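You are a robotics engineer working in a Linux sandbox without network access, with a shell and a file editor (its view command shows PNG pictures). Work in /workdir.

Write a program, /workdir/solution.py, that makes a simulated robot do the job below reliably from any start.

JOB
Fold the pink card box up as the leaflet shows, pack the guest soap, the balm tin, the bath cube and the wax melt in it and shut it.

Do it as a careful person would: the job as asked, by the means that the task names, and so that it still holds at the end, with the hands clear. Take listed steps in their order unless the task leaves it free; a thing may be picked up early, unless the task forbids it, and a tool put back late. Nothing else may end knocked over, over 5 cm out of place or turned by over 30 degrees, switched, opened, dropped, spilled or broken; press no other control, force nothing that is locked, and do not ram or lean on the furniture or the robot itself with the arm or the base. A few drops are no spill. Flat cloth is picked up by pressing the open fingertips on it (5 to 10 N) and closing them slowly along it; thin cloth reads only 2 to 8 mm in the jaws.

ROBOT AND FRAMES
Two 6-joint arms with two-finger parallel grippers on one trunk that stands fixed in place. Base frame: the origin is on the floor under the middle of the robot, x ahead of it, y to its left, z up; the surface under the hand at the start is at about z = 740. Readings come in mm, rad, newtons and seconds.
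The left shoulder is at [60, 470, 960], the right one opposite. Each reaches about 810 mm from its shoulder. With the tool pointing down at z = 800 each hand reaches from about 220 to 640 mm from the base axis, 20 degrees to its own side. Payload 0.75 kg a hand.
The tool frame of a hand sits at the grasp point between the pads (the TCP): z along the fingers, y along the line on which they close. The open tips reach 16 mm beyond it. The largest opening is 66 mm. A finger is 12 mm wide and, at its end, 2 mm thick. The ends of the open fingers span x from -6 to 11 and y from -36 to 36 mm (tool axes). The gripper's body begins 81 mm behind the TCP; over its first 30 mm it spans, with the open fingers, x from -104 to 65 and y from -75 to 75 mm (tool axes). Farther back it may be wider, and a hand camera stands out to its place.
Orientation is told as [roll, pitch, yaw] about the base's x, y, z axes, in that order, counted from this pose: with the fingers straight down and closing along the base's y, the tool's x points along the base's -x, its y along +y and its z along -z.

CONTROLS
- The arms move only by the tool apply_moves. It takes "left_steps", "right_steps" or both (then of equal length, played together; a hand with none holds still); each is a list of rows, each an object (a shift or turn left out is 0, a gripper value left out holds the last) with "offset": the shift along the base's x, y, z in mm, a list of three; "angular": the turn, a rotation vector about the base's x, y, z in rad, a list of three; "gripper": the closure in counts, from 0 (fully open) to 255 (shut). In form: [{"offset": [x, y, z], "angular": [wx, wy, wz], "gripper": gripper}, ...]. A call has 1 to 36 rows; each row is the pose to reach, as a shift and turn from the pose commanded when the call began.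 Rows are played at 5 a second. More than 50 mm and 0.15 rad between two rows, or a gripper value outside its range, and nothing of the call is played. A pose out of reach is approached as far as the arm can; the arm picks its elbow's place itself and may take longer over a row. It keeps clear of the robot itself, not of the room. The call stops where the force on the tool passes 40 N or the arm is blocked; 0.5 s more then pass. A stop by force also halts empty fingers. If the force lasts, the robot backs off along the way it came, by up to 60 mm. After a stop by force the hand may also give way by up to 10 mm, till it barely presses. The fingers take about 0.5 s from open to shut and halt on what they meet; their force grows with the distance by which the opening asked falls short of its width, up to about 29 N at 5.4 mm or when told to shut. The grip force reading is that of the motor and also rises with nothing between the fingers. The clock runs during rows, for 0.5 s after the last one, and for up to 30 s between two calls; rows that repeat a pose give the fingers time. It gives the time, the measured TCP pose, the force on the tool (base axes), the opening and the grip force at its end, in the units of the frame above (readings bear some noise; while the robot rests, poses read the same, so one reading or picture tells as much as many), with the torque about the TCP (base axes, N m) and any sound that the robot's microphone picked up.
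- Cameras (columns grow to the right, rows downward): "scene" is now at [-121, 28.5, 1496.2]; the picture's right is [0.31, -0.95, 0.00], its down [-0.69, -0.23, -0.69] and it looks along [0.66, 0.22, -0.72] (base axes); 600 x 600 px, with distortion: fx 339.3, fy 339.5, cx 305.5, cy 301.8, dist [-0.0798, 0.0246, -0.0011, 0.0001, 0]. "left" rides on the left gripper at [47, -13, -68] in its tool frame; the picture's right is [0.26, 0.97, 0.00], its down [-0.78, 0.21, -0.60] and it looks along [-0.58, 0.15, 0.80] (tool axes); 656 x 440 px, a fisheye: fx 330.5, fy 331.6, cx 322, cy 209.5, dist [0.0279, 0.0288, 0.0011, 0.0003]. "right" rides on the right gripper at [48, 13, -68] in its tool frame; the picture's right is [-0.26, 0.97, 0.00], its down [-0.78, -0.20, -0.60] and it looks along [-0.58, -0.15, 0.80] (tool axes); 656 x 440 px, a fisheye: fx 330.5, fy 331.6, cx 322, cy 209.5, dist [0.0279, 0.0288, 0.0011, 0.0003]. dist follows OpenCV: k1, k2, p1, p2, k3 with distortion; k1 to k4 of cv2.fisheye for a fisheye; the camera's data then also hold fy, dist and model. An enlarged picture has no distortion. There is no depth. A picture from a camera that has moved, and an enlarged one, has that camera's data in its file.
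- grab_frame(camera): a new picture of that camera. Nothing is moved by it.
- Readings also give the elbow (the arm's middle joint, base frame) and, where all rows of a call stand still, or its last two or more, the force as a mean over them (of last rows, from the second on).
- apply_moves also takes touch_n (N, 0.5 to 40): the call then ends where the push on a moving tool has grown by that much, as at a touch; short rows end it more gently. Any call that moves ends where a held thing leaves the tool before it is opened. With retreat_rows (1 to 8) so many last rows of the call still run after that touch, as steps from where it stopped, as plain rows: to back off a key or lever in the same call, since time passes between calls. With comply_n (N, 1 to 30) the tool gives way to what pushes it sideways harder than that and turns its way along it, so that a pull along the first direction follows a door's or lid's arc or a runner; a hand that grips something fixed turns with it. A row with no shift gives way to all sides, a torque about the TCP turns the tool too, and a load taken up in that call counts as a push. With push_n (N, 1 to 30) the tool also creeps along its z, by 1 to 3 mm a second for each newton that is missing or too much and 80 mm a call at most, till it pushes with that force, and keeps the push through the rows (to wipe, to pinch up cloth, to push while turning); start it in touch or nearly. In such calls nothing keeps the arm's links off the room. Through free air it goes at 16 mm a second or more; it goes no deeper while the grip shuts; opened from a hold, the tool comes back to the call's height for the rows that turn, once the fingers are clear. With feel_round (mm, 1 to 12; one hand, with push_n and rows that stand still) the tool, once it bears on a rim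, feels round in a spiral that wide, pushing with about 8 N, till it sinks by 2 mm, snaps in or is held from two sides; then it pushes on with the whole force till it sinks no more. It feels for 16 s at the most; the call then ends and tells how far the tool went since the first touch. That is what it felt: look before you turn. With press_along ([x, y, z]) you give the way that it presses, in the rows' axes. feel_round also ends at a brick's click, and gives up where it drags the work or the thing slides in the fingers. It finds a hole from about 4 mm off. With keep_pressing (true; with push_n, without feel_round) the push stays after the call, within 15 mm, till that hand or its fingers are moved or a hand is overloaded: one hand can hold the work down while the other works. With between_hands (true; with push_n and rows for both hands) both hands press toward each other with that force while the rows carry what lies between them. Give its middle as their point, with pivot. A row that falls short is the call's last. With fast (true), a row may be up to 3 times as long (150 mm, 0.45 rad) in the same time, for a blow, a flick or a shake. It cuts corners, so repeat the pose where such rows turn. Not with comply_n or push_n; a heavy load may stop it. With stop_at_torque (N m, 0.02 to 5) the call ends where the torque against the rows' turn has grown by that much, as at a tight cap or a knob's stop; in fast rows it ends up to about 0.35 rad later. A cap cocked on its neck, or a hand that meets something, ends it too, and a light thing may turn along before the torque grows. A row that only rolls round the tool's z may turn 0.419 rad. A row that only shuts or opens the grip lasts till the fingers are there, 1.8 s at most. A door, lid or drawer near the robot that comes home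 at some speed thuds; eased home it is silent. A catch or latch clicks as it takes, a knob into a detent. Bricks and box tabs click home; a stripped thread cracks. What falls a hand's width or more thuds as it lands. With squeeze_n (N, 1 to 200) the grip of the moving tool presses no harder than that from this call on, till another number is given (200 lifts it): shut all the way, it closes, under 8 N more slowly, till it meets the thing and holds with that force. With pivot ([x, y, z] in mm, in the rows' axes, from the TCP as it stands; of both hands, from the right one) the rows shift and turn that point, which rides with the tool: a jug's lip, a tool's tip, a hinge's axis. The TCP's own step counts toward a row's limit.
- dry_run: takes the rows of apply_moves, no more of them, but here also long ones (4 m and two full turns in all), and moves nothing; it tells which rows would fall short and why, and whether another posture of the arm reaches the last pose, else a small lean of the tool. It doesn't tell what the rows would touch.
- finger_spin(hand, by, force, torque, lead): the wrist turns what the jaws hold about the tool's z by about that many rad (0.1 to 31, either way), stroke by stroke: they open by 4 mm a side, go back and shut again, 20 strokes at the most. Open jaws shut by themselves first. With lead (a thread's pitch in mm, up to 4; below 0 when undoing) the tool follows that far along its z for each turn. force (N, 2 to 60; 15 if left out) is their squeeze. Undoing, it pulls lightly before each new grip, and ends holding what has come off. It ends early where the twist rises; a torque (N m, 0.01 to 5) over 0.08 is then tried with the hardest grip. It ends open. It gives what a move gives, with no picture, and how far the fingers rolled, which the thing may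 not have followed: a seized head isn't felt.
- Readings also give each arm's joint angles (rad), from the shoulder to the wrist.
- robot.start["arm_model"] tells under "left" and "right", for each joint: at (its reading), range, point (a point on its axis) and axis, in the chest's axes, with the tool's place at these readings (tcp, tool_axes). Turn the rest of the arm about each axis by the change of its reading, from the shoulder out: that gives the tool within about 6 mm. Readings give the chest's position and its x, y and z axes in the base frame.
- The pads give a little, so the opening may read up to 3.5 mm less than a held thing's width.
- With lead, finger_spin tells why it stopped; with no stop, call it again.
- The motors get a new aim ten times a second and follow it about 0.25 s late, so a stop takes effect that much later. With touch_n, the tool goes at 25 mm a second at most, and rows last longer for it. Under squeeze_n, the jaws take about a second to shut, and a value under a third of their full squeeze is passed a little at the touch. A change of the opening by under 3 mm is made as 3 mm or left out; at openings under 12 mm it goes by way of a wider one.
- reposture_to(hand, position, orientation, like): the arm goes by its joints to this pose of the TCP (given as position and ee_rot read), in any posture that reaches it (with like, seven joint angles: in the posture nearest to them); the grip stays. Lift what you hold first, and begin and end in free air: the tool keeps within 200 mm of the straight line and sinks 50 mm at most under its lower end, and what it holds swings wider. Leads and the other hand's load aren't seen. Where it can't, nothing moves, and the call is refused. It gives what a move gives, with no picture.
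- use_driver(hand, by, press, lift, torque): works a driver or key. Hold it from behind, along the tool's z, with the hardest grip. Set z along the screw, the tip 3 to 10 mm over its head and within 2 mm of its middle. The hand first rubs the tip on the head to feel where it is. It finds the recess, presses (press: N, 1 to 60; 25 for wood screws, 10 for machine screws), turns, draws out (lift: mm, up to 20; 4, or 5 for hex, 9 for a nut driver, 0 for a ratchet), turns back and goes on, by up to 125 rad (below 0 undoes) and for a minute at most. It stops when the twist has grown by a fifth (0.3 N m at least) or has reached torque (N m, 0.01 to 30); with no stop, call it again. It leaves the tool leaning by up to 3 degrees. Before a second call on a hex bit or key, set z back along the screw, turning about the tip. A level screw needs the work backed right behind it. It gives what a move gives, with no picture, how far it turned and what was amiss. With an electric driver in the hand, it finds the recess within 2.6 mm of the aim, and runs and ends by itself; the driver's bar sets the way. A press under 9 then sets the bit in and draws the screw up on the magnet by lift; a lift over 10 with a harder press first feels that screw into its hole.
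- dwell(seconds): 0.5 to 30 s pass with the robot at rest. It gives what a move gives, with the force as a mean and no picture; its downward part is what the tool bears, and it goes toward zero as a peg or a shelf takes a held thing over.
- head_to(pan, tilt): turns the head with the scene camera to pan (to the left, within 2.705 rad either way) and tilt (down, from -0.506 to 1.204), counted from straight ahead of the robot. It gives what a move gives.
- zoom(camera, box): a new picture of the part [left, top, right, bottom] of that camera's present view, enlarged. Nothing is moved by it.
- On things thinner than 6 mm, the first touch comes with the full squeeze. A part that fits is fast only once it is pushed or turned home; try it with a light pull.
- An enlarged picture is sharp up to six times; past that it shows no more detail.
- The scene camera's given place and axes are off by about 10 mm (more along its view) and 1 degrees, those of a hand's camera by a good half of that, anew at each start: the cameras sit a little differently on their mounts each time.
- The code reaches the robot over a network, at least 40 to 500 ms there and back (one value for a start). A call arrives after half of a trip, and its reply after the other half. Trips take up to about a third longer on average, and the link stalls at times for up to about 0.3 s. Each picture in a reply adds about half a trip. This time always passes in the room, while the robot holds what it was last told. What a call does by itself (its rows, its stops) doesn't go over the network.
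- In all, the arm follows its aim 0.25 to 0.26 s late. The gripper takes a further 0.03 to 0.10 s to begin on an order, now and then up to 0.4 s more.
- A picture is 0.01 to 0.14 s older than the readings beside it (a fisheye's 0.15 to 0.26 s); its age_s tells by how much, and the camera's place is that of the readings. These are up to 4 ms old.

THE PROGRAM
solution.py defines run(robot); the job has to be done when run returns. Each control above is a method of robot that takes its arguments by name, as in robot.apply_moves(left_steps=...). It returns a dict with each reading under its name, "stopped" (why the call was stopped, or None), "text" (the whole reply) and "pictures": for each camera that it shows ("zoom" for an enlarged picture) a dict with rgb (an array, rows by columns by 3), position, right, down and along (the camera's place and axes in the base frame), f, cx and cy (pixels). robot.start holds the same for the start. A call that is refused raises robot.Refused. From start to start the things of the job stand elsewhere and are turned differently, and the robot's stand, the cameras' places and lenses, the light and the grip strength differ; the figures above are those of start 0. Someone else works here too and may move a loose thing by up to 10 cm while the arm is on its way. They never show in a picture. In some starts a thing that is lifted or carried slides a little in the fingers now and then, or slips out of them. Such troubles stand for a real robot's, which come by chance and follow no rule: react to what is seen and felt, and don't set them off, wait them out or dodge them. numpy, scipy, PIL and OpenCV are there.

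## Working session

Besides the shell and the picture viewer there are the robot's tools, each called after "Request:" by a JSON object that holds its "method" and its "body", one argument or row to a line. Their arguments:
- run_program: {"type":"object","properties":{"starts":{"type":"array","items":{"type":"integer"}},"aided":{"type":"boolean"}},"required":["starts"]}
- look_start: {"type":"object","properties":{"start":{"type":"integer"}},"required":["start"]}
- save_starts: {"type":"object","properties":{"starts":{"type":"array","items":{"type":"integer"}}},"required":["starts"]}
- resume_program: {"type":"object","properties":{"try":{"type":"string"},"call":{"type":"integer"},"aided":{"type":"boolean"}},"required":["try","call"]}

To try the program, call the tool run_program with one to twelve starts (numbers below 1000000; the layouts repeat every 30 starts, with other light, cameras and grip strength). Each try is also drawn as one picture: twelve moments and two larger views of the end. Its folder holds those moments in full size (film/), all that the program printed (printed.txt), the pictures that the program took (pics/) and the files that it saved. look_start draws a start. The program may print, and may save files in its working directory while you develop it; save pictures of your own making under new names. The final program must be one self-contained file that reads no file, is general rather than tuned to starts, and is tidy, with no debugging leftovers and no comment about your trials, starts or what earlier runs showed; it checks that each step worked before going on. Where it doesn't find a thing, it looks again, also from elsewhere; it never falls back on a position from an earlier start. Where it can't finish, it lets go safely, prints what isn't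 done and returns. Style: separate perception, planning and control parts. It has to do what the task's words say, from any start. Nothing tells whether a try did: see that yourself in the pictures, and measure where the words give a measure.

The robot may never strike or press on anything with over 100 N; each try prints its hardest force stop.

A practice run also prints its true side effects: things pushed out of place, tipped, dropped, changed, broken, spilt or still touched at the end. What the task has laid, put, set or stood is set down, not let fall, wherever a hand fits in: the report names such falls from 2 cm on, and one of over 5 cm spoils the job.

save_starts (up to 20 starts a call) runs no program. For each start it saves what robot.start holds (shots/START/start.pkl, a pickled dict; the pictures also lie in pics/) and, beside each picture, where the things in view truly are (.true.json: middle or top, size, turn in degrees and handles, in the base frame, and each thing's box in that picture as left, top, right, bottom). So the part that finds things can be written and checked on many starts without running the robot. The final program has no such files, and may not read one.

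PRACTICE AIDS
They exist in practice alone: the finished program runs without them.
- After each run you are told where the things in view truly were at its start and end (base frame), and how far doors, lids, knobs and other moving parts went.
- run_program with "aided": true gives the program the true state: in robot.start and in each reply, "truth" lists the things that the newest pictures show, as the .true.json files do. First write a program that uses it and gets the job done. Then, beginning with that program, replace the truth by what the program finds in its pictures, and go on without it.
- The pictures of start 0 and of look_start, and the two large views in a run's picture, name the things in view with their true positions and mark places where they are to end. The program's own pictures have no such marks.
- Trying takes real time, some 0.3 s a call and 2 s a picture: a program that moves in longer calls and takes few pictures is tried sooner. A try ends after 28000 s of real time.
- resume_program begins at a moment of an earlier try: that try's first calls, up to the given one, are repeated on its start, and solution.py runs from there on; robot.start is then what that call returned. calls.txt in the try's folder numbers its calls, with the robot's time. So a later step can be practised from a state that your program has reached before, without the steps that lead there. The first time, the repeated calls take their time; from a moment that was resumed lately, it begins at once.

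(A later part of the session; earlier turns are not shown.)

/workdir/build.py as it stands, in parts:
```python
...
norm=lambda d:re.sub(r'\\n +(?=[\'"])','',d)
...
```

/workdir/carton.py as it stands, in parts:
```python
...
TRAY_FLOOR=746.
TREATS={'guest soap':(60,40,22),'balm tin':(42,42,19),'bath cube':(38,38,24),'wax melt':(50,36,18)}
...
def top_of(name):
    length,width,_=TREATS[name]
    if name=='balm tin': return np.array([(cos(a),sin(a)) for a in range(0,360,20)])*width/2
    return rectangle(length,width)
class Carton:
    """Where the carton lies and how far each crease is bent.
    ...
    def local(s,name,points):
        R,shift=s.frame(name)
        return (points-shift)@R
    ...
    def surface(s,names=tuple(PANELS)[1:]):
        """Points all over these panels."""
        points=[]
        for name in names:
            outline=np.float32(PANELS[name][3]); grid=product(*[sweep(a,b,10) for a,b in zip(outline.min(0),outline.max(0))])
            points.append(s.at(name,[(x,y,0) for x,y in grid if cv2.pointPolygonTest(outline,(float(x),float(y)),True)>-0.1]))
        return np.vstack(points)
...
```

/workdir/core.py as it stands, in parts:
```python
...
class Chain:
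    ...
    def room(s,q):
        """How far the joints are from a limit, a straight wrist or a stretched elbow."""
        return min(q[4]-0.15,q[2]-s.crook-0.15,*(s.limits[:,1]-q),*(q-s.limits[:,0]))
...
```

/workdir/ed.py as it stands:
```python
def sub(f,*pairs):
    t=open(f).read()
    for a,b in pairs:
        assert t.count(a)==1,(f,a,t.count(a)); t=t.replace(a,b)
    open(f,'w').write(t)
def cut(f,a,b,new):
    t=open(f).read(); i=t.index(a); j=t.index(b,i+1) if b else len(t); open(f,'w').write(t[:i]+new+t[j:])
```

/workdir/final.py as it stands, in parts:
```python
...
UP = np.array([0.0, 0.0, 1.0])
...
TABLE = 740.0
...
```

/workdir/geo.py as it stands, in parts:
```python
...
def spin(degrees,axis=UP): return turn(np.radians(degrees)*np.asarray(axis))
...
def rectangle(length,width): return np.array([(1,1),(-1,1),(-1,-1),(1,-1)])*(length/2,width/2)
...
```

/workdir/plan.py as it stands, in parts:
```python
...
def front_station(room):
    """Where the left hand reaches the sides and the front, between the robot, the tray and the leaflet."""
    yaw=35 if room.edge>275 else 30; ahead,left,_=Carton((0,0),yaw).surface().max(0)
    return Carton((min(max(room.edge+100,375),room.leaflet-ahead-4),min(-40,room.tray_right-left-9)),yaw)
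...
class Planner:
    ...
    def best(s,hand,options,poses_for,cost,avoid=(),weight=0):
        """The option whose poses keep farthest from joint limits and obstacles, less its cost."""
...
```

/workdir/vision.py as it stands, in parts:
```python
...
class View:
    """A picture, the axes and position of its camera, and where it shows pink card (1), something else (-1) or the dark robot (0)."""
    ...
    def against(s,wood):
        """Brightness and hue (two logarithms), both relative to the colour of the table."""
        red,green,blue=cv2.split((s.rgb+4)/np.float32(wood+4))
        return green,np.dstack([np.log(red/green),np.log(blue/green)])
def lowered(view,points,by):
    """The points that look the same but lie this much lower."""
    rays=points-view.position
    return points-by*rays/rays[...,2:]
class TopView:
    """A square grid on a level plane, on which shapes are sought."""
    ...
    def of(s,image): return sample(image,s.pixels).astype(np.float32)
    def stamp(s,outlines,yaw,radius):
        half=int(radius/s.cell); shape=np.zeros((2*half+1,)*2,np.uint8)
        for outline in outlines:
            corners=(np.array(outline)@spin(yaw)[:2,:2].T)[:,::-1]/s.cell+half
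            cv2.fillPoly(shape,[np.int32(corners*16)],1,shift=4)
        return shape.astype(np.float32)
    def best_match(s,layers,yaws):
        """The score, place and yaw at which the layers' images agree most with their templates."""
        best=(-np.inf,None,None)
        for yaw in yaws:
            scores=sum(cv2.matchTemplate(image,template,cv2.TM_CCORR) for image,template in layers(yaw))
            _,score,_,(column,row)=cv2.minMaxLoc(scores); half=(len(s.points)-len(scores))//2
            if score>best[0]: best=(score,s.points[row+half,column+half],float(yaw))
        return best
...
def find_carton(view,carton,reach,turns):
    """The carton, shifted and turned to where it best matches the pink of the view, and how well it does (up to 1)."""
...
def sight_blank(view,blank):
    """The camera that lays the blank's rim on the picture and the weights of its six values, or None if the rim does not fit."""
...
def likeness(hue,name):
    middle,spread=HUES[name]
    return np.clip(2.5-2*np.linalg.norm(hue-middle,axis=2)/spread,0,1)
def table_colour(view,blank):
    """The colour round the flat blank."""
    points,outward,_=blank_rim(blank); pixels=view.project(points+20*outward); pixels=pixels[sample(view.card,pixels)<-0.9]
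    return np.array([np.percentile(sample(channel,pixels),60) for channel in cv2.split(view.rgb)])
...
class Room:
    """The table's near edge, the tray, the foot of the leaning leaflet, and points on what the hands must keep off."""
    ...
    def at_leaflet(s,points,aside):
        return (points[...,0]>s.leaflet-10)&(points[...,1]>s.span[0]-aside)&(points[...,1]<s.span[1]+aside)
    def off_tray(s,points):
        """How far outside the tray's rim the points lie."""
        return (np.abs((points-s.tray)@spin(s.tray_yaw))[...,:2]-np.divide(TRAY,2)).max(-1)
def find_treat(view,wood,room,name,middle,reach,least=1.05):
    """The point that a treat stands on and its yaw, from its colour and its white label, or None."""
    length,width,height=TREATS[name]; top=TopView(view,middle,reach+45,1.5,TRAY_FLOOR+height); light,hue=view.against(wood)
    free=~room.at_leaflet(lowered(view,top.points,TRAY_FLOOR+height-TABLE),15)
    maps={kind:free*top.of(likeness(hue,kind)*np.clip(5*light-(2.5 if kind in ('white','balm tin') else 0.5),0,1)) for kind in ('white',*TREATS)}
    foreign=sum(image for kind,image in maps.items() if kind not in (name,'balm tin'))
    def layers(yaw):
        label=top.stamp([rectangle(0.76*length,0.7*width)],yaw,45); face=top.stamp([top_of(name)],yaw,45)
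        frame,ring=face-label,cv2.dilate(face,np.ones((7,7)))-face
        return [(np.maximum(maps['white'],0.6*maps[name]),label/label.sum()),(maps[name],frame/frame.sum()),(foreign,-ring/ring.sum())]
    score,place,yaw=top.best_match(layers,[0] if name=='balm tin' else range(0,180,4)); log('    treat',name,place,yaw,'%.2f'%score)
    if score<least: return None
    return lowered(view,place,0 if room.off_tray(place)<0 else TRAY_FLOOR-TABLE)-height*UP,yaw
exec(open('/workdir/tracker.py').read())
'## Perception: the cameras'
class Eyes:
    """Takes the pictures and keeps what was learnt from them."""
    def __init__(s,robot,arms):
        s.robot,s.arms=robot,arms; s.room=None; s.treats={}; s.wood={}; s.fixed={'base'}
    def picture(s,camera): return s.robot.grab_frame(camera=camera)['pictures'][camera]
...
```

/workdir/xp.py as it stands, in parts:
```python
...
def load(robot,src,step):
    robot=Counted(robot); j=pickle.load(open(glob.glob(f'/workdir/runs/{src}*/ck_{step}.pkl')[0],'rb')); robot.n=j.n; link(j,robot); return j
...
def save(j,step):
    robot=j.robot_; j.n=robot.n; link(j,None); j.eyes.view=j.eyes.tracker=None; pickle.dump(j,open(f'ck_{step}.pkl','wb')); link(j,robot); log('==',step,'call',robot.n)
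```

View /workdir/tmp/a.png

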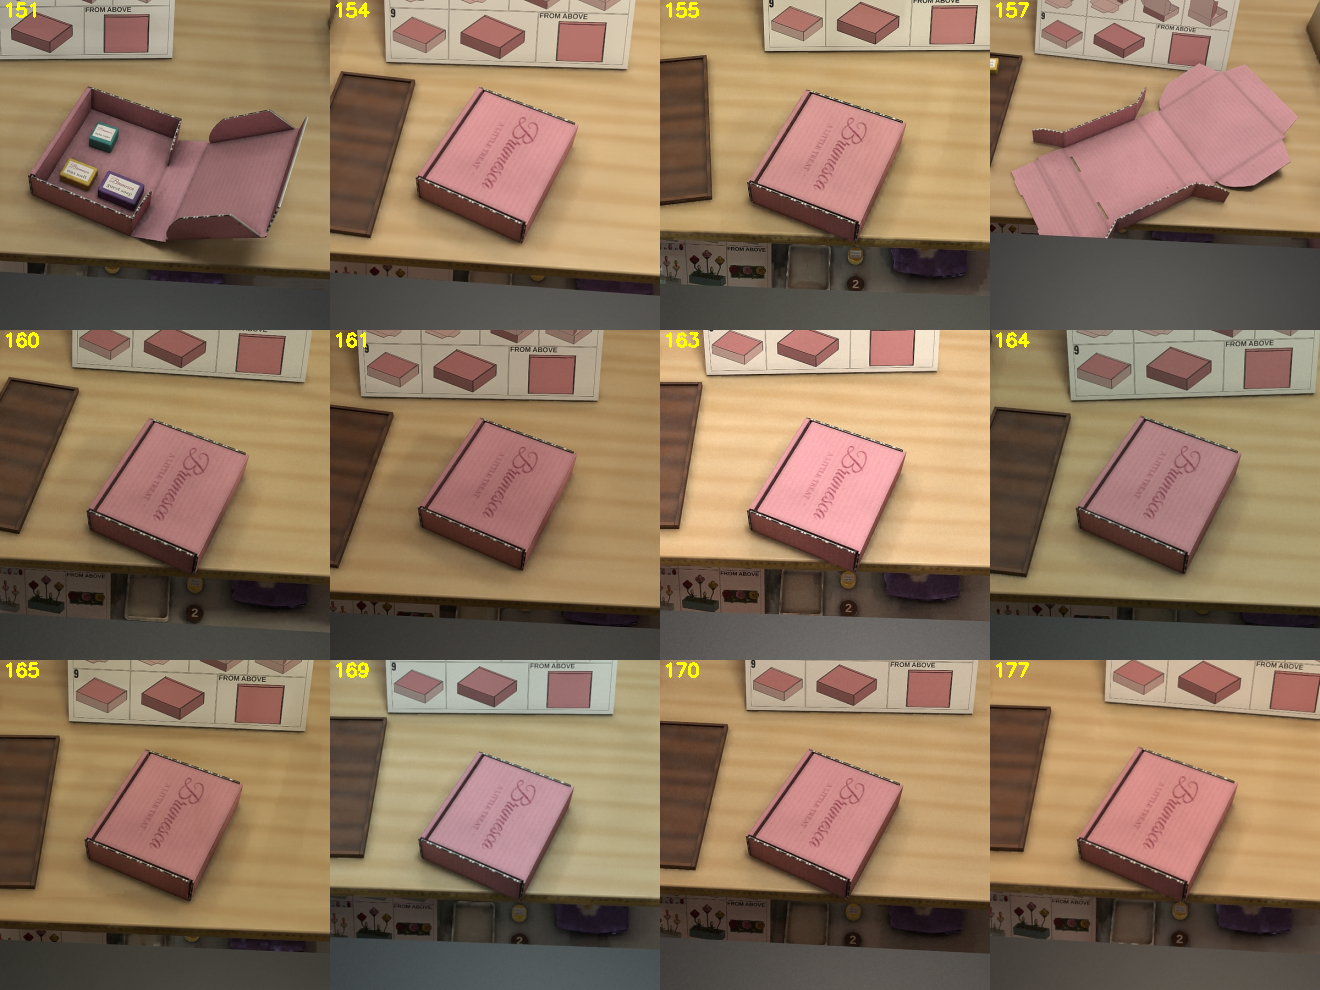

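```bash
cd /workdir; cat > sheet.py <<'E'
import sys,glob,os,numpy as np,cv2
from PIL import Image
run,cols,S=sys.argv[1],int(sys.argv[2]),int(sys.argv[3]); fs=[glob.glob(f'/workdir/runs/{run}/pics/{int(n):03d}_*.png')[0] for n in sys.argv[4:]]
W=np.zeros((((len(fs)+cols-1)//cols)*S,cols*S,3),np.uint8)
for i,f in enumerate(fs):
    im=np.array(Image.open(f).convert('RGB')); k=S/max(im.shape[:2]); im=cv2.resize(im,None,fx=k,fy=k,interpolation=cv2.INTER_AREA); cv2.putText(im,os.path.basename(f)[:-4],(3,16),0,.6,(255,255,0),2)
    W[i//cols*S:i//cols*S+im.shape[0],i%cols*S:i%cols*S+im.shape[1]]=im
Image.fromarray(W).save('/workdir/tmp/a.png')
E
python3 sheet.py 111_start151 3 480 311 312 349 351 352 358; cp tmp/a.png tmp/b.png; python3 sheet.py 111_start157 4 360 48 55 85 93 107 119 124 135 139 146 154 162; ls runs/111_start151/pics | grep png | head -20 | tr '\n' ' '; cat runs/111_start151/pics/311_zoom.json
```

```text
000_left.png 000_right.png 000_scene.png 004_scene.png 005_zoom.png 009_left.png 012_left.png 014_left.png 017_left.png 019_left.png 022_left.png 028_right.png 031_right.png 033_right.png 038_right.png 041_right.png 043_right.png 047_zoom.png 054_zoom.png 060_zoom.png {"position": [-120.2, 4.5, 1490.7], "right": [0.0517, -0.9987, 0.0], "down": [-0.7637, -0.0395, -0.6444], "along": [0.6435, 0.0333, -0.7647], "f": 887.3, "cx": 387.3, "cy": 242.1, "age_s": 0.022}
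```

View /workdir/tmp/b.png

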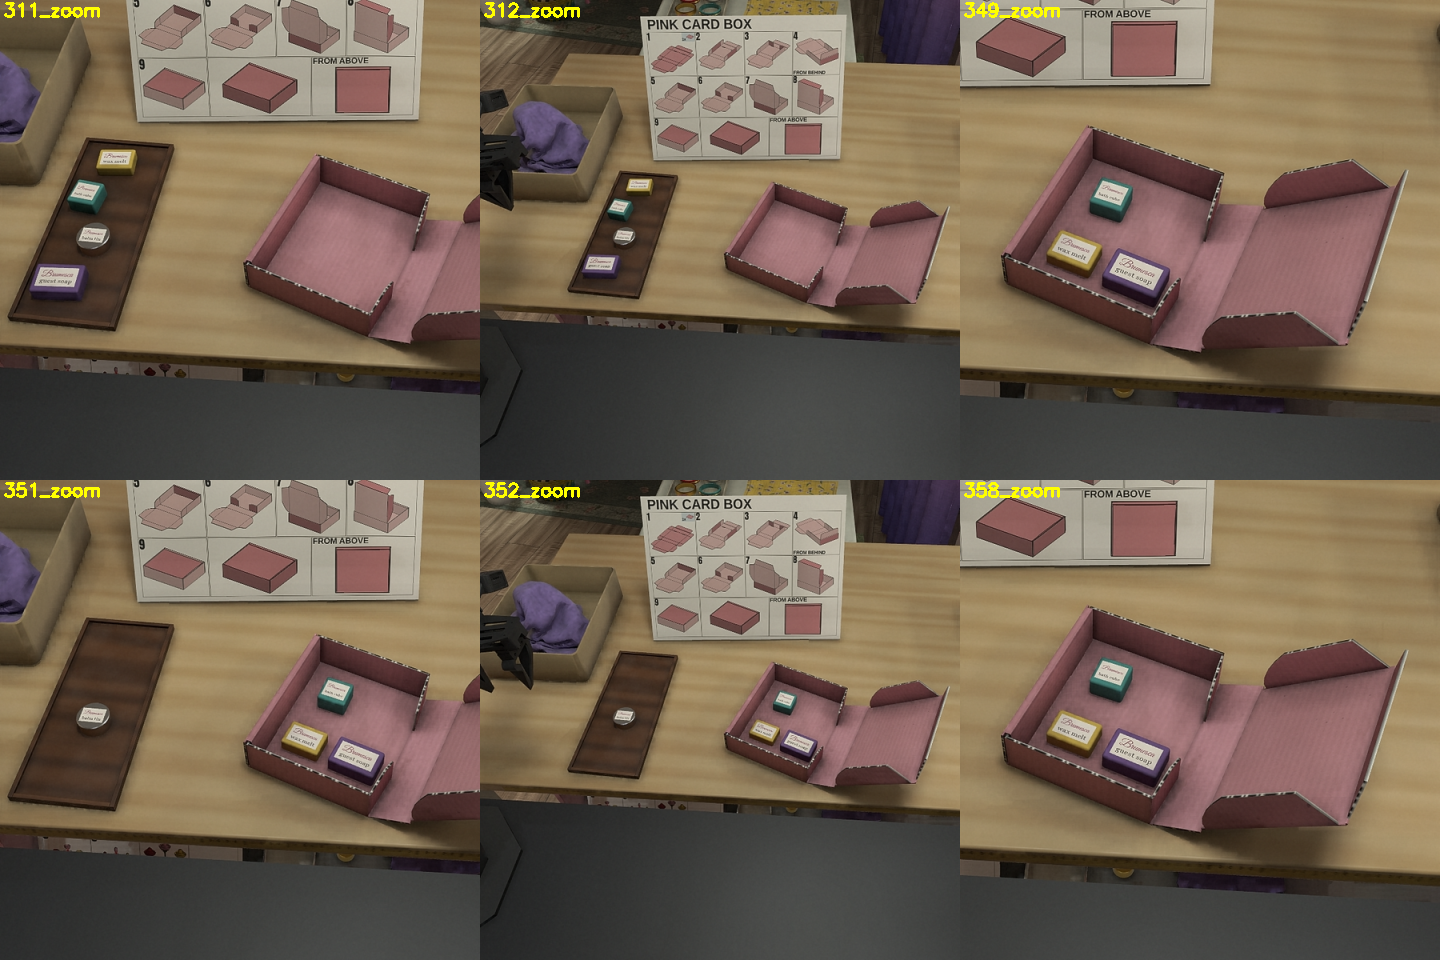

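View /workdir/tmp/a.png

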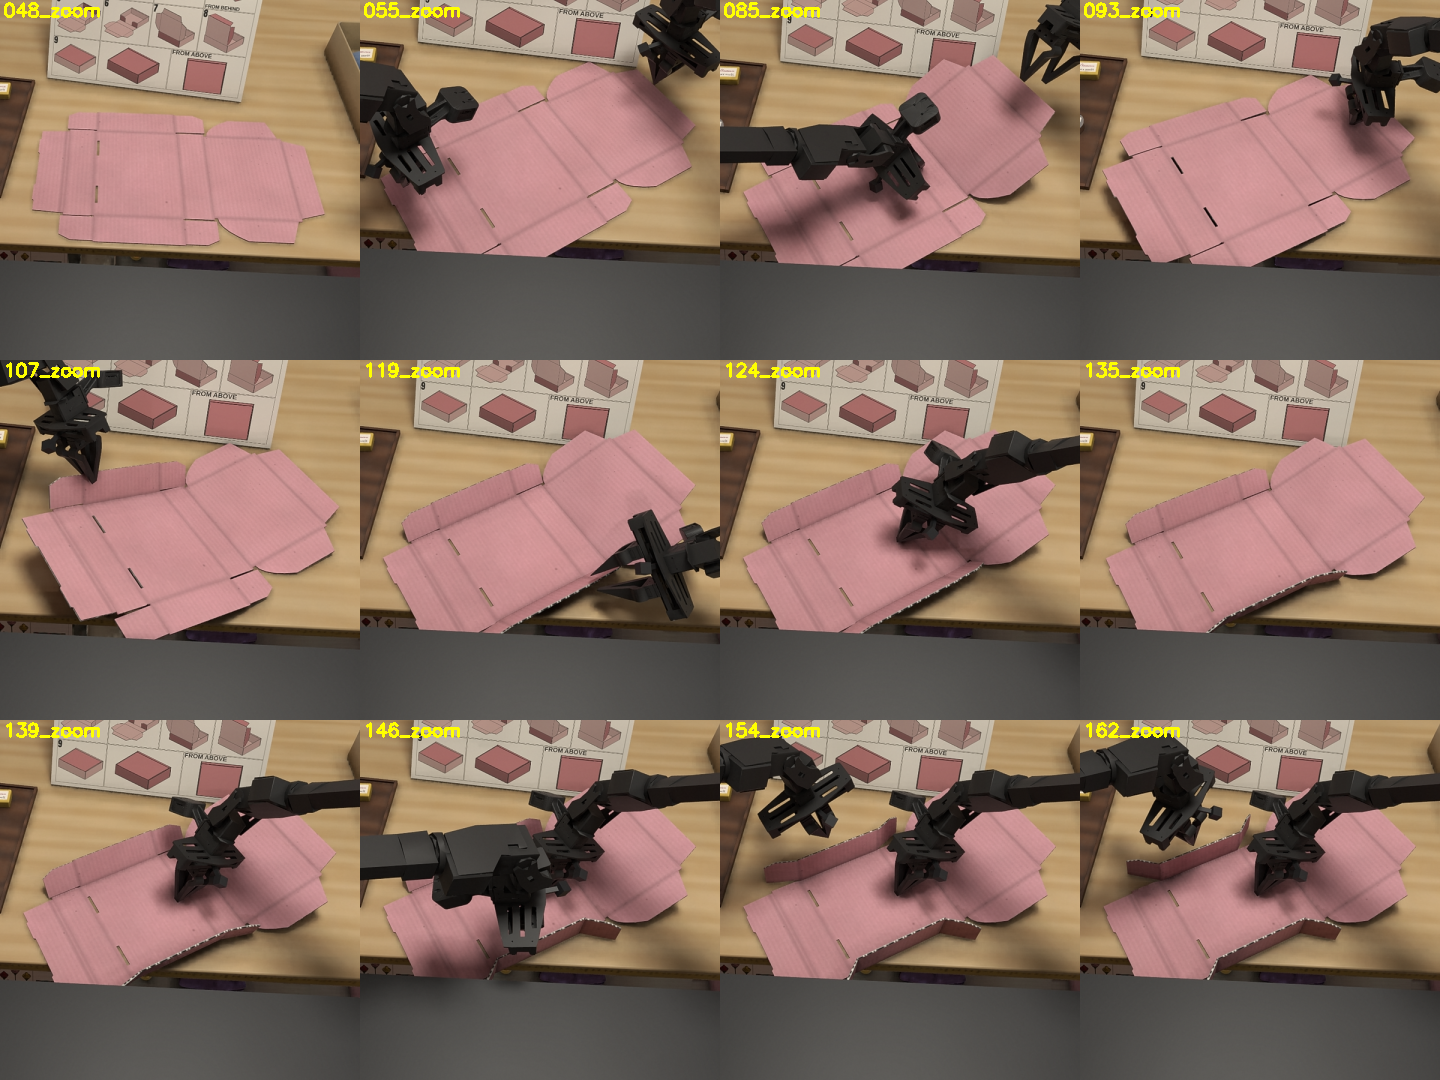

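```bash
cd /workdir; cat > tin.py <<'E'
import sys,glob,os,json; sys.path.insert(0,'/workdir')
import geo,vision
from vision import *
from PIL import Image
vision.log=lambda *a:None
def pic(f):
    P=json.load(open(f[:-3]+'json')); P['rgb']=np.array(Image.open(f).convert('RGB')); return P
def setup(d):
    fs=sorted(glob.glob(d+'/pics/*.png'),key=lambda p:int(os.path.basename(p).split('_')[0]))
    sc=[f for f in fs if 'scene' in f][1]; zs=[f for f in fs if 'zoom' in f]
    wide=View(pic(sc)); blank,_=find_carton(wide,Carton((420,-60),0),240,np.arange(-180,180,3))
    cam,_=sight_blank(View(pic(zs[0]),wide.camera),blank); wide=View(wide.picture,cam)
    return wide,blank,Room(wide,blank),table_colour(wide,blank),zs,fs
if __name__=='__main__':
    d='/workdir/runs/111_start151'; wide,blank,room,wood,zs,fs=setup(d); print(blank.place,room.tray,room.leaflet,room.span,wood)
    vision.log=print
    box=Carton((405,4),-22); places=np.vstack([room.tray+np.outer((-150,150),spin(room.tray_yaw)[:,0]),box.surface(['base'])]); middle=(places.min(0)+places.max(0))/2
    for n,border in ((311,70),(312,220),(351,70),(352,220)):
        v=View(pic(f'{d}/pics/{n}_zoom.png'),wide.camera)
        for name in TREATS: find_treat(v,wood,room,name,middle,np.abs(places-middle).max()+border)
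    v=View(pic(f'{d}/pics/311_zoom.png'),wide.camera); light,hue=v.against(wood)
    ims=[v.picture['rgb'][150:400,0:250],np.dstack([np.uint8(255*likeness(hue,'white'))]*3)[150:400,:250],np.dstack([np.uint8(255*np.clip(5*light-2.5,0,1))]*3)[150:400,:250]]
    Image.fromarray(cv2.resize(np.hstack(ims),None,fx=2,fy=2)).save('/workdir/tmp/a.png')
E
python3 tin.py; grep -h "treat balm" runs/10[17]*/log.txt | awk '{print $NF}' | sort -n | tr '\n' ' '; for t in guest bath wax; do echo; grep -h "treat $t" runs/10[17]*/log.txt | awk '{print $NF}' | sort -n | head -12| tr '\n' ' '; done
```

```text
[478. -18.] [438.94129645 311.60966249 748.        ] 650.0 (np.float64(-115.0), np.float64(325.0)) [199.0919  173.70392 128.8619 ]
    treat guest soap [340.89203535 330.78497959 768.        ] 88.0 1.43
    treat balm tin [408.39203535 302.28497959 765.        ] 0.0 0.91
    treat bath cube [474.39203535 330.78497959 770.        ] 76.0 1.50
    treat wax melt [541.89203535 308.28497959 764.        ] 92.0 1.36
    treat guest soap [340.89203535 330.78497959 768.        ] 92.0 1.29
    treat balm tin [871.89203535 347.28497959 765.        ] 0.0 1.15
    treat bath cube [474.39203535 330.78497959 770.        ] 76.0 1.35
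    treat wax melt [538.89203535 305.28497959 764.        ] 92.0 1.09
    treat guest soap [361.89203535 -26.21502041 768.        ] 64.0 1.36
    treat balm tin [408.39203535 302.28497959 765.        ] 0.0 0.91
    treat bath cube [459.39203535   0.78497959 770.        ] 76.0 1.41
    treat wax melt [387.39203535  36.78497959 764.        ] 64.0 1.29
    treat guest soap [361.89203535 -26.21502041 768.        ] 64.0 1.23
    treat balm tin [871.89203535 347.28497959 765.        ] 0.0 1.15
    treat bath cube [459.39203535   0.78497959 770.        ] 76.0 1.24
    treat wax melt [385.89203535  36.78497959 764.        ] 64.0 1.07
0.32 1.12 1.28 1.37 1.40 1.40 1.40 1.40 1.40 1.40 1.40 1.40 1.47 1.51 1.52 1.52 1.53 1.54 1.55 1.55 1.57 1.57 1.57 1.58 1.59 1.59 1.59 1.59 1.61 1.61 1.61 1.61 1.62 1.62 1.62 1.62 1.62 1.62 1.62 1.63 1.63 1.63 1.63 1.63 1.63 1.63 1.63 1.63 1.63 1.64 1.64 1.65 1.65 1.65 1.66 1.66 1.66 1.67 1.67 1.70 1.71 1.73 
1.00 1.30 1.31 1.33 1.33 1.33 1.36 1.37 1.37 1.37 1.37 1.38 
1.26 1.36 1.38 1.39 1.39 1.40 1.41 1.42 1.42 1.43 1.43 1.43 
0.20 1.20 1.27 1.30 1.33 1.33 1.33 1.36 1.36 1.36 1.36 1.37 
```

View /workdir/tmp/a.png

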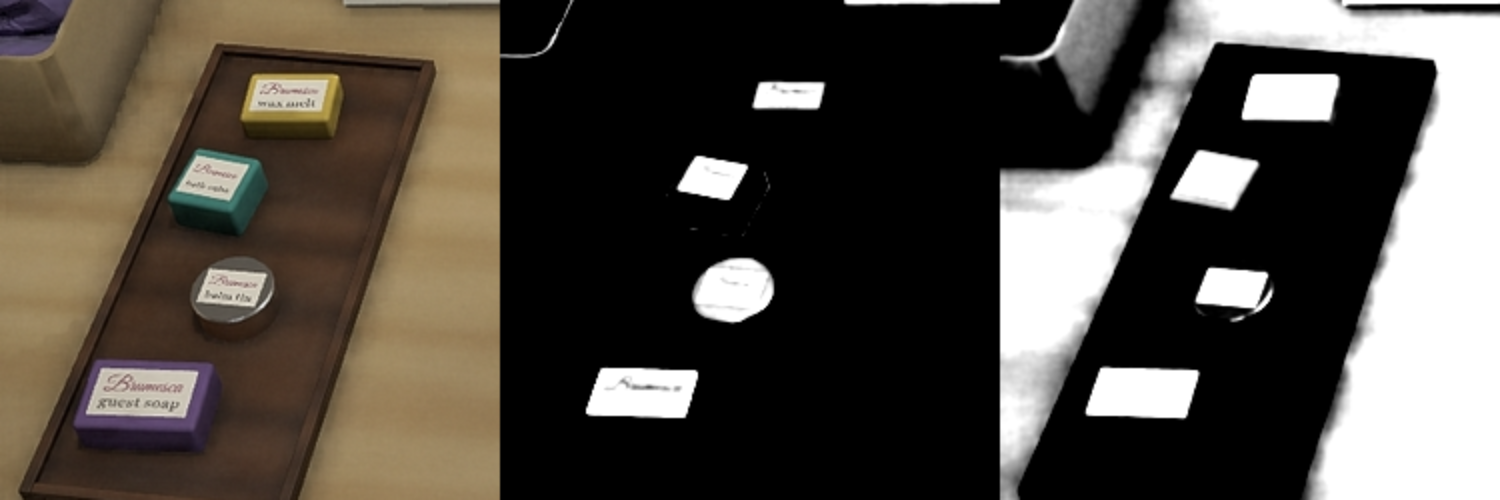

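```bash
cd /workdir; python3 - <<'E'
from ed import *
cut('vision.py','def find_treat(view,wood','exec(open','''def find_treat(view,wood,room,name,middle,reach,least=1.05):
    """The point that a treat stands on and its yaw, from its colour and its white label, or None.

    The tin is grey, bright or dark by what it reflects, so it must also stand out from what is round it."""
    length,width,height=TREATS[name]; top=TopView(view,middle,reach+45,1.5,TRAY_FLOOR+height); light,hue=view.against(wood)
    free=room.may_hold_treats(lowered(view,top.points,TRAY_FLOOR+height-TABLE))
    maps={kind:free*top.of(likeness(hue,kind)*np.clip(5*light-(2.5 if kind=='white' else 0.5),0,1)) for kind in ('white',*TREATS)}
    foreign=sum(image for kind,image in maps.items() if kind not in (name,'balm tin')); labels=maps['white']
    if name=='balm tin': foreign=foreign+0.5*maps[name]
    else: labels=np.maximum(labels,0.6*maps[name])
    def layers(yaw):
        label=top.stamp([rectangle(0.76*length,0.7*width)],yaw,45); face=top.stamp([top_of(name)],yaw,45)
        frame,ring=face-label,cv2.dilate(face,np.ones((7,7)))-face
        return [(labels,label/label.sum()),(maps[name],frame/frame.sum()),(foreign,-ring/ring.sum())]
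    score,place,yaw=top.best_match(layers,[0] if name=='balm tin' else range(0,180,4)); log('    treat',name,place,yaw,'%.2f'%score)
    if score<least: return None
    return lowered(view,place,0 if room.off_tray(place)<0 else TRAY_FLOOR-TABLE)-height*UP,yaw
''')
sub('vision.py',('''    def off_tray(s,points):''','''    def may_hold_treats(s,points):
        return (points[...,0]>s.edge-20)&(points[...,0]<s.tray[0]+280)&~s.at_leaflet(points,15)
    def off_tray(s,points):'''))
E
cat > tin2.py <<'E'
from tin import *
import pickle
got=[]
vision.log=lambda *a:got.append(a)
box=Carton((408,0),-22)
for d in sorted(glob.glob('/workdir/runs/1[01][17]_start*')):
    try: wide,blank,room,wood,zs,fs=setup(d)
    except Exception as e: print(d,e); continue
    lefts=[f for f in fs if 'left' in f and int(os.path.basename(f).split('_')[0])>150]
    if not lefts: continue
    first,last=fs.index(lefts[0]),fs.index(lefts[-1]); before=fs[first-1]; after=fs[last+2]
    places=np.vstack([room.tray+np.outer((-150,150),spin(room.tray_yaw)[:,0]),box.surface(['base'])]); middle=(places.min(0)+places.max(0))/2
    out=os.path.basename(d)
    for f in (before,after):
        v=View(pic(f),wide.camera); r=find_treat(v,wood,room,'balm tin',middle,np.abs(places-middle).max()+220,least=-9); sc=got[-1][-1]
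        old=room.may_hold_treats; room.may_hold_treats=lambda p:old(p)&(np.linalg.norm(p[...,:2]-lowered(v,r[0]+19*UP,25)[:2],axis=-1)>40)
        r2=find_treat(v,wood,room,'balm tin',middle,np.abs(places-middle).max()+220,least=-9); del room.may_hold_treats
        out+=f" | {np.round((r[0]-room.tray)[:2]) if f==before else np.round(box.local('base',r[0])[:2])} {sc} second {got[-1][-1]}"
    # hand camera
    woodl=np.median([table_colour(vv,find_carton(vv,blank,60,np.arange(-9,10,3))[0]) for vv in [View(pic(f)) for f in fs[1:8] if 'left' in f][-2:]],0); best=[]
    for f in lefts:
        v=View(pic(f)); r=find_treat(v,woodl,room,'balm tin',room.tray,120,least=-9); best.append(got[-1][-1])
    print(out,'hand',best,flush=True)
E
python3 tin2.py
```

```text
101_start51 | [-29.  -8.] 1.73 second 0.73 | [ 41. -23.] 1.65 second 0.75 hand ['0.41', '1.31', '0.38', '0.12']
101_start52 | [-29.  -6.] 1.71 second 0.74 | [ 49. -35.] 1.65 second 0.80 hand ['0.83', '1.73', '0.73', '0.63']
101_start53 | [30. -1.] 1.42 second 0.86 | [-55. -27.] 0.81 second 0.25 hand ['0.72']
101_start54 | [-31.  -8.] 1.72 second 0.75 | [ 55. -27.] 1.68 second 0.76 hand ['0.67', '1.62', '0.75', '0.59']
101_start55 | [-35.  -6.] 1.72 second 0.78 | [ 31. -55.] 1.69 second 0.79 hand ['1.32', '0.91', '1.45', '0.67', '0.65']
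101_start56 | [-27.  -7.] 1.72 second 0.74 | [ 18. -26.] 1.66 second 0.78 hand ['0.89', '1.28', '1.47', '0.72', '0.65']
107_start58 | [-35.  -5.] 1.70 second 0.79 | [ 22. -26.] 1.67 second 0.81 hand ['1.43', '1.54', '0.72', '0.63']
107_start59 | [-37.  -3.] 1.65 second 0.77 | [ 30. -39.] 1.64 second 0.78 hand ['0.91', '1.47', '0.67', '0.90']
107_start60 | [-37.  -5.] 1.73 second 0.73 | [ 17. -33.] 1.64 second 0.76 hand ['1.39', '1.66', '0.62', '0.65']
107_start62 | [31.  0.] 1.65 second 0.78 | [ 51. -47.] 1.62 second 0.77 hand ['0.71', '1.61', '0.77', '0.52', '0.72']
107_start63 | [-30. -11.] 1.59 second 0.72 | [ 25. -24.] 1.58 second 0.76 hand ['1.42', '1.58', '0.80', '0.65']
107_start66 | [-33. -11.] 1.42 second 0.78 | [ 26. -32.] 1.58 second 0.79 hand ['1.20', '1.57', '0.71', '1.00']
107_start69 | [-38.  -9.] 1.70 second 0.75 | [ 53. -15.] 1.67 second 0.76 hand ['1.36', '1.62', '0.24', '0.71', '0.58']
107_start76 | [-39.  -0.] 1.71 second 0.74 | [ 71. -26.] 1.65 second 0.73 hand ['1.07', '1.45', '0.57', '0.77', '0.62']
107_start77 | [-40.   8.] 1.58 second 0.72 | [  8. -46.] 1.63 second 0.75 hand ['0.85', '1.56', '0.78', '0.68']
107_start78 | [-39.   1.] 1.63 second 0.75 | [ 42. -15.] 1.63 second 0.78 hand ['0.73', '1.42', '0.72', '0.58']
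107_start83 | [29.  2.] 1.60 second 0.81 | [ 36. -40.] 1.64 second 0.80 hand ['0.70', '1.48', '0.69', '0.62']
111_start151 | [-33.  -6.] 1.31 second 0.83 | [-29. -43.] 0.75 second 0.72 hand ['0.71', '0.58', '1.81']
111_start154 | [-35.  -2.] 1.73 second 0.80 | [ 62. -44.] 1.67 second 0.79 hand ['1.17', '1.39', '0.71', '0.57']
111_start155 | [-25. -12.] 1.67 second 0.69 | [ 48. -28.] 1.65 second 0.76 hand ['1.04', '1.67', '0.67', '0.66']
111_start160 | [-35.  -2.] 1.74 second 0.78 | [ 33. -41.] 1.69 second 0.80 hand ['0.70', '1.59', '0.73', '0.63']
111_start161 | [-29.  -5.] 1.39 second 0.89 | [ 37. -25.] 1.52 second 0.80 hand ['1.20', '1.71', '1.41', '1.46', '1.61', '1.61']
111_start163 | [-34. -12.] 1.51 second 0.75 | [ 29. -39.] 1.50 second 0.79 hand ['0.86', '1.59', '0.70', '0.66']
111_start164 | [-33.  -5.] 1.71 second 0.82 | [ 64. -35.] 1.68 second 0.82 hand ['1.20', '1.25', '0.43', '0.79', '0.78']
111_start165 | [-24.  -9.] 1.70 second 0.76 | [ 48. -25.] 1.66 second 0.76 hand ['1.14', '1.64', '0.78', '0.62']
111_start169 | [-28.  -6.] 1.75 second 0.78 | [ 28. -38.] 1.72 second 0.80 hand ['0.59', '1.50', '0.76', '0.62']
111_start170 | [-37.  -7.] 1.70 second 0.73 | [ 24. -19.] 1.69 second 0.87 hand ['1.05', '1.60', '0.73', '1.18']
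111_start177 | [-37. -11.] 1.73 second 0.76 | [ 30. -21.] 1.68 second 0.80 hand ['1.24', '1.55', '0.81', '0.67']
```

```bash
cd /workdir; python3 - <<'E'
import pickle
from tin import *
from plan import *
L=pickle.load(open('tmp/layouts2.pkl','rb'))
for n in range(30):
    b,room,t=L[n]; st=front_station(room); ob=room.obstacles; foot=ob[(ob[:,2]==TABLE)]
    print(n,'edge',room.edge,'leaflet',room.leaflet,'span',foot[:,1].min(),foot[:,1].max(),'tray right %.0f'%room.tray_right,'station',st.place.round(),st.yaw,'corner',st.surface()[st.surface()[:,0].argmax()][:2].round())
for s in (157,154,164,161,165):
    wide,blank,room,wood,zs,fs=setup(f'runs/111_start{s}'); st=front_station(room); print(s,blank.place,room.edge,room.leaflet,room.span,room.tray_right,st.place)
E
grep -h "gauge" runs/10[17]*/log.txt | tr '\n' ';'; for d in runs/*_start37 runs/*_start7; do echo $d; done
```

```text
0 edge 300.0 leaflet 660.0 span 15.0 180.0 tray right 207 station [397. -40.] 35 corner [ 656. -174.]
1 edge 255.0 leaflet 630.0 span 75.0 340.0 tray right 251 station [375. -40.] 30 corner [ 621. -196.]
2 edge 305.0 leaflet 690.0 span 50.0 180.0 tray right 202 station [405. -40.] 35 corner [ 664. -174.]
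3 edge 250.0 leaflet 640.0 span 95.0 155.0 tray right 182 station [375. -40.] 30 corner [ 621. -196.]
4 edge 255.0 leaflet 630.0 span -15.0 215.0 tray right 152 station [375. -57.] 30 corner [ 621. -213.]
5 edge 300.0 leaflet 680.0 span 80.0 135.0 tray right 177 station [400. -40.] 35 corner [ 659. -174.]
6 edge 250.0 leaflet 630.0 span 80.0 270.0 tray right 207 station [375. -40.] 30 corner [ 621. -196.]
7 edge 255.0 leaflet 650.0 span 20.0 130.0 tray right 157 station [375. -52.] 30 corner [ 621. -208.]
8 edge 230.0 leaflet 385.0 span -640.0 -455.0 tray right -126 station [ 135. -335.] 30 corner [ 381. -491.]
9 edge 300.0 leaflet 690.0 span 40.0 170.0 tray right 202 station [400. -40.] 35 corner [ 659. -174.]
10 edge 300.0 leaflet 700.0 span 10.0 205.0 tray right 177 station [400. -40.] 35 corner [ 659. -174.]
11 edge 250.0 leaflet 635.0 span -5.0 275.0 tray right 187 station [375. -40.] 30 corner [ 621. -196.]
12 edge 250.0 leaflet 615.0 span 5.0 70.0 tray right 142 station [365. -67.] 30 corner [ 611. -222.]
13 edge 300.0 leaflet 685.0 span 75.0 235.0 tray right 222 station [400. -40.] 35 corner [ 659. -174.]
14 edge 250.0 leaflet 620.0 span 50.0 170.0 tray right 152 station [370. -57.] 30 corner [ 616. -213.]
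15 edge 250.0 leaflet 635.0 span -55.0 190.0 tray right 187 station [375. -40.] 30 corner [ 621. -196.]
16 edge 255.0 leaflet 640.0 span 35.0 100.0 tray right 153 station [375. -56.] 30 corner [ 621. -212.]
17 edge 255.0 leaflet 615.0 span -60.0 70.0 tray right 157 station [365. -52.] 30 corner [ 611. -207.]
18 edge 300.0 leaflet 675.0 span 30.0 180.0 tray right 177 station [400. -40.] 35 corner [ 659. -174.]
19 edge 305.0 leaflet 680.0 span -70.0 225.0 tray right 202 station [405. -40.] 35 corner [ 664. -174.]
20 edge 300.0 leaflet 685.0 span 65.0 170.0 tray right 192 station [400. -40.] 35 corner [ 659. -174.]
21 edge 305.0 leaflet 710.0 span 80.0 110.0 tray right 192 station [405. -40.] 35 corner [ 664. -174.]
22 edge 300.0 leaflet 670.0 span 45.0 210.0 tray right 192 station [400. -40.] 35 corner [ 659. -174.]
23 edge 255.0 leaflet 635.0 span 130.0 245.0 tray right 237 station [375. -40.] 30 corner [ 621. -196.]
24 edge 300.0 leaflet 685.0 span -15.0 255.0 tray right 187 station [400. -40.] 35 corner [ 659. -174.]
25 edge 250.0 leaflet 655.0 span 30.0 95.0 tray right 152 station [375. -57.] 30 corner [ 621. -212.]
26 edge 300.0 leaflet 705.0 span 15.0 150.0 tray right 187 station [400. -40.] 35 corner [ 659. -174.]
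27 edge 300.0 leaflet 680.0 span 5.0 110.0 tray right 192 station [400. -40.] 35 corner [ 659. -174.]
28 edge 300.0 leaflet 725.0 span 45.0 130.0 tray right 192 station [400. -40.] 35 corner [ 659. -174.]
29 edge 250.0 leaflet 650.0 span -40.0 105.0 tray right 162 station [375. -47.] 30 corner [ 621. -202.]
157 [418. -66.] 265.0 620.0 (np.float64(-310.0), np.float64(130.0)) 152.25344211671066 [369.5821314  -56.78677734]
154 [ 422. -118.] 275.0 655.0 (np.float64(-240.0), np.float64(200.0)) 132.35860877770227 [375.         -76.68161068]
164 [414. -94.] 270.0 645.0 (np.float64(-280.0), np.float64(160.0)) 147.2325715296583 [375.         -61.80764792]
161 [434. -34.] 250.0 630.0 (np.float64(-160.0), np.float64(285.0)) 201.82739983804444 [375. -40.]
165 [470. -50.] 265.0 640.0 (np.float64(-245.0), np.float64(195.0)) 191.9888574566401 [375. -40.]
  gauge d(1.7,7.6,0.8) ;  gauge d(-4.2,3.7,0.4) ;  gauge d(-2.5,1.7,0.1) ;  gauge d(-3.7,0.5,0.4) ;  gauge d(-5.3,2.4,0.3) ;  gauge d(-5.8,-2.6,-0.4) ;  gauge d(1.8,0.3,0.1) ;  gauge d(3.4,0.6,-0.1) ;  gauge d(0.2,3.2,0.2) ;  gauge d(-0.1,-1.8,-0.3) ;  gauge d(0.2,1.8,0.4) ;  gauge d(4.2,0.5,-0.1) ;  gauge d(-3.0,-4.5,-0.5) ;  gauge d(1.2,2.1,-0.0) ;  gauge d(9.2,-1.7,-0.2) ;  gauge d(-4.2,5.0,0.7) ;  gauge d(-3.9,-4.6,-0.7) ;  gauge d(-2.2,1.8,0.1) ;runs/083_start37
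runs/092_start37
runs/*_start7
```

```bash
cd /workdir; grep -H "out of reach," runs/0[89]*/log.txt runs/1*/log.txt | sed 's/runs.//; s/.log.txt: *text://; s/approached as far as the arm can//' | cut -c1-230 | tail -22; for s in 58 59 60 62 63 66 69 72 76 77 78 83; do echo -n "$s: "; grep -h "room edge" runs/107_start$s/log.txt | cut -c1-40 | tr '\n' ' '; sed -n '/^== 1 /,/^== 2 /p' runs/107_start$s/log.txt | grep -o "([0-9]*,[-0-9]*,[-0-9.]*)" | tr '\n' ' ';  sed -n '/^== 6 /,/^== 7 /p' runs/107_start$s/log.txt | grep -o "([0-9]*,[-0-9]*,[-0-9.]*) \|plan left.*" | tr '\n' ' '; echo; done
```

```text
083_start36 left hand out of reach, : row 1 (row 1: the arm can't take that pose from this posture; short by 0.0 mm and 0.07 rad)
083_start36 left hand out of reach, : row 1 (row 1: the arm can't take that pose from this posture; short by 0.0 mm and 0.07 rad)
083_start36 left hand out of reach, : row 1 (row 1: the arm can't take that pose from this posture; short by 0.0 mm and 0.087 rad)
083_start36 left hand out of reach, : row 1 (row 1: the arm can't take that pose from this posture; short by 0.0 mm and 0.087 rad)
083_start36 left hand out of reach, : row 1 (row 1: the arm can't take that pose from this posture; short by 0.0 mm and 0.087 rad)
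083_start37 left hand out of reach, : row 1 (row 1: the arm would meet the robot's body; short by 12.0 mm and 0.0 rad)
088_start36 left hand out of reach, : row 1 (row 1: the arm can't take that pose from this posture; short by 0.0 mm and 0.07 rad)
088_start36 left hand out of reach, : row 1 (row 1: the arm can't take that pose from this posture; short by 0.0 mm and 0.105 rad)
088_start36 left hand out of reach, : row 1 (row 1: the arm can't take that pose from this posture; short by 0.0 mm and 0.07 rad)
088_start36 left hand out of reach, : row 1 (row 1: the arm can't take that pose from this posture; short by 0.0 mm and 0.087 rad)
089_start36 left hand out of reach, : row 1 (row 1: the arm can't take that pose from this posture; short by 0.0 mm and 0.087 rad)
092_start37 left hand out of reach, : row 5 (row 5: the arm would meet the robot's body; short by 7.0 mm and 0.017 rad)
092_start37 left hand out of reach, : row 4 (row 4: the arm would meet the robot's body; short by 14.0 mm and 0.0 rad)
092_start37 left hand out of reach, : row 5 (row 5: the arm would meet the robot's body; short by 9.0 mm and 0.017 rad)
092_start37 left hand out of reach, : row 4 (row 4: the arm would meet the robot's body; short by 14.0 mm and 0.0 rad)
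092_start37 left hand out of reach, : row 1 (row 1: the arm would meet the robot's body; short by 28.0 mm and 0.0 rad)
092_start37 left hand out of reach, : row 1 (row 1: the arm would meet the robot's body; short by 21.0 mm and 0.0 rad)
092_start37 left hand out of reach, : row 3 (row 3: the arm would meet the robot's body; short by 13.0 mm and 0.0 rad)
107_start63 right hand out of reach, : row 5 (row 5: joint 5 at its end (1 is at the shoulder); short by 7.0 mm and 0.0 rad)
107_start78 right hand out of reach, : row 5 (row 5: joint 5 at its end (1 is at the shoulder); short by 4.0 mm and 0.0 rad)
58:   room edge 300.0 leaflet 665.0 tray [47 (408,-34,34.2) plan left (25, 0, 0, 1) margin 25 (412,-42,33.5)  
59:   room edge 250.0 leaflet 640.0 tray [44 (392,-41,20.7) (378,-43,30.5) plan left (25, 10, -120, 1) margin 27 (380,-42,30.0)  
60:   room edge 305.0 leaflet 665.0 tray [49 (411,-32,34.4) plan left (25, 0, 0, 1) margin 28 (408,-35,35.2)  
62:   room edge 300.0 leaflet 690.0 tray [53 (406,-32,33.6) plan left (25, 0, 0, 1) margin 23 (405,-42,33.6)  
63:   room edge 255.0 leaflet 645.0 tray [43 (385,-31,31.4) (376,-37,29.0) plan left (34, 10, -120, 1) margin 21 (375,-34,28.1)  
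66:   room edge 250.0 leaflet 630.0 tray [44 (392,-33,14.5) (379,-36,30.9) plan left (34, 10, -120, 1) margin 29 (377,-30,31.0)  
69:   room edge 305.0 leaflet 660.0 tray [48 (400,-35,36.4) plan left (45, 0, 0, 1) margin 14 (398,-45,36.8)  
72:   room edge 255.0 leaflet 615.0 tray [44 (377,-63,24.8) (369,-64,29.9) plan left (34, 0, 0, 1) margin 14 (378,-58,28.8)  
76:   room edge 245.0 leaflet 615.0 tray [43 (366,-51,30.1) plan left (25, 10, -120, 1) margin 27 (379,-66,28.6)  plan left (0, 0, 0, 0) margin 30 (365,-56,29.1)  (365,-56,29.2)  plan left (45, 0, 0, 1) margin 30 (365,-56,28.9)  
77:   room edge 260.0 leaflet 625.0 tray [45 (396,-28,28.3) (374,-46,28.7) plan left (34, 10, -80, 1) margin 19 (375,-55,28.3)  
78:   room edge 305.0 leaflet 685.0 tray [48 (421,-28,30.8) (411,-36,34.2) plan left (25, 0, 0, 1) margin 29 (407,-40,35.9)  
83:   room edge 255.0 leaflet 625.0 tray [42 (372,-45,32.5) plan left (25, 10, -120, 1) margin 24 (372,-37,30.6)  
```

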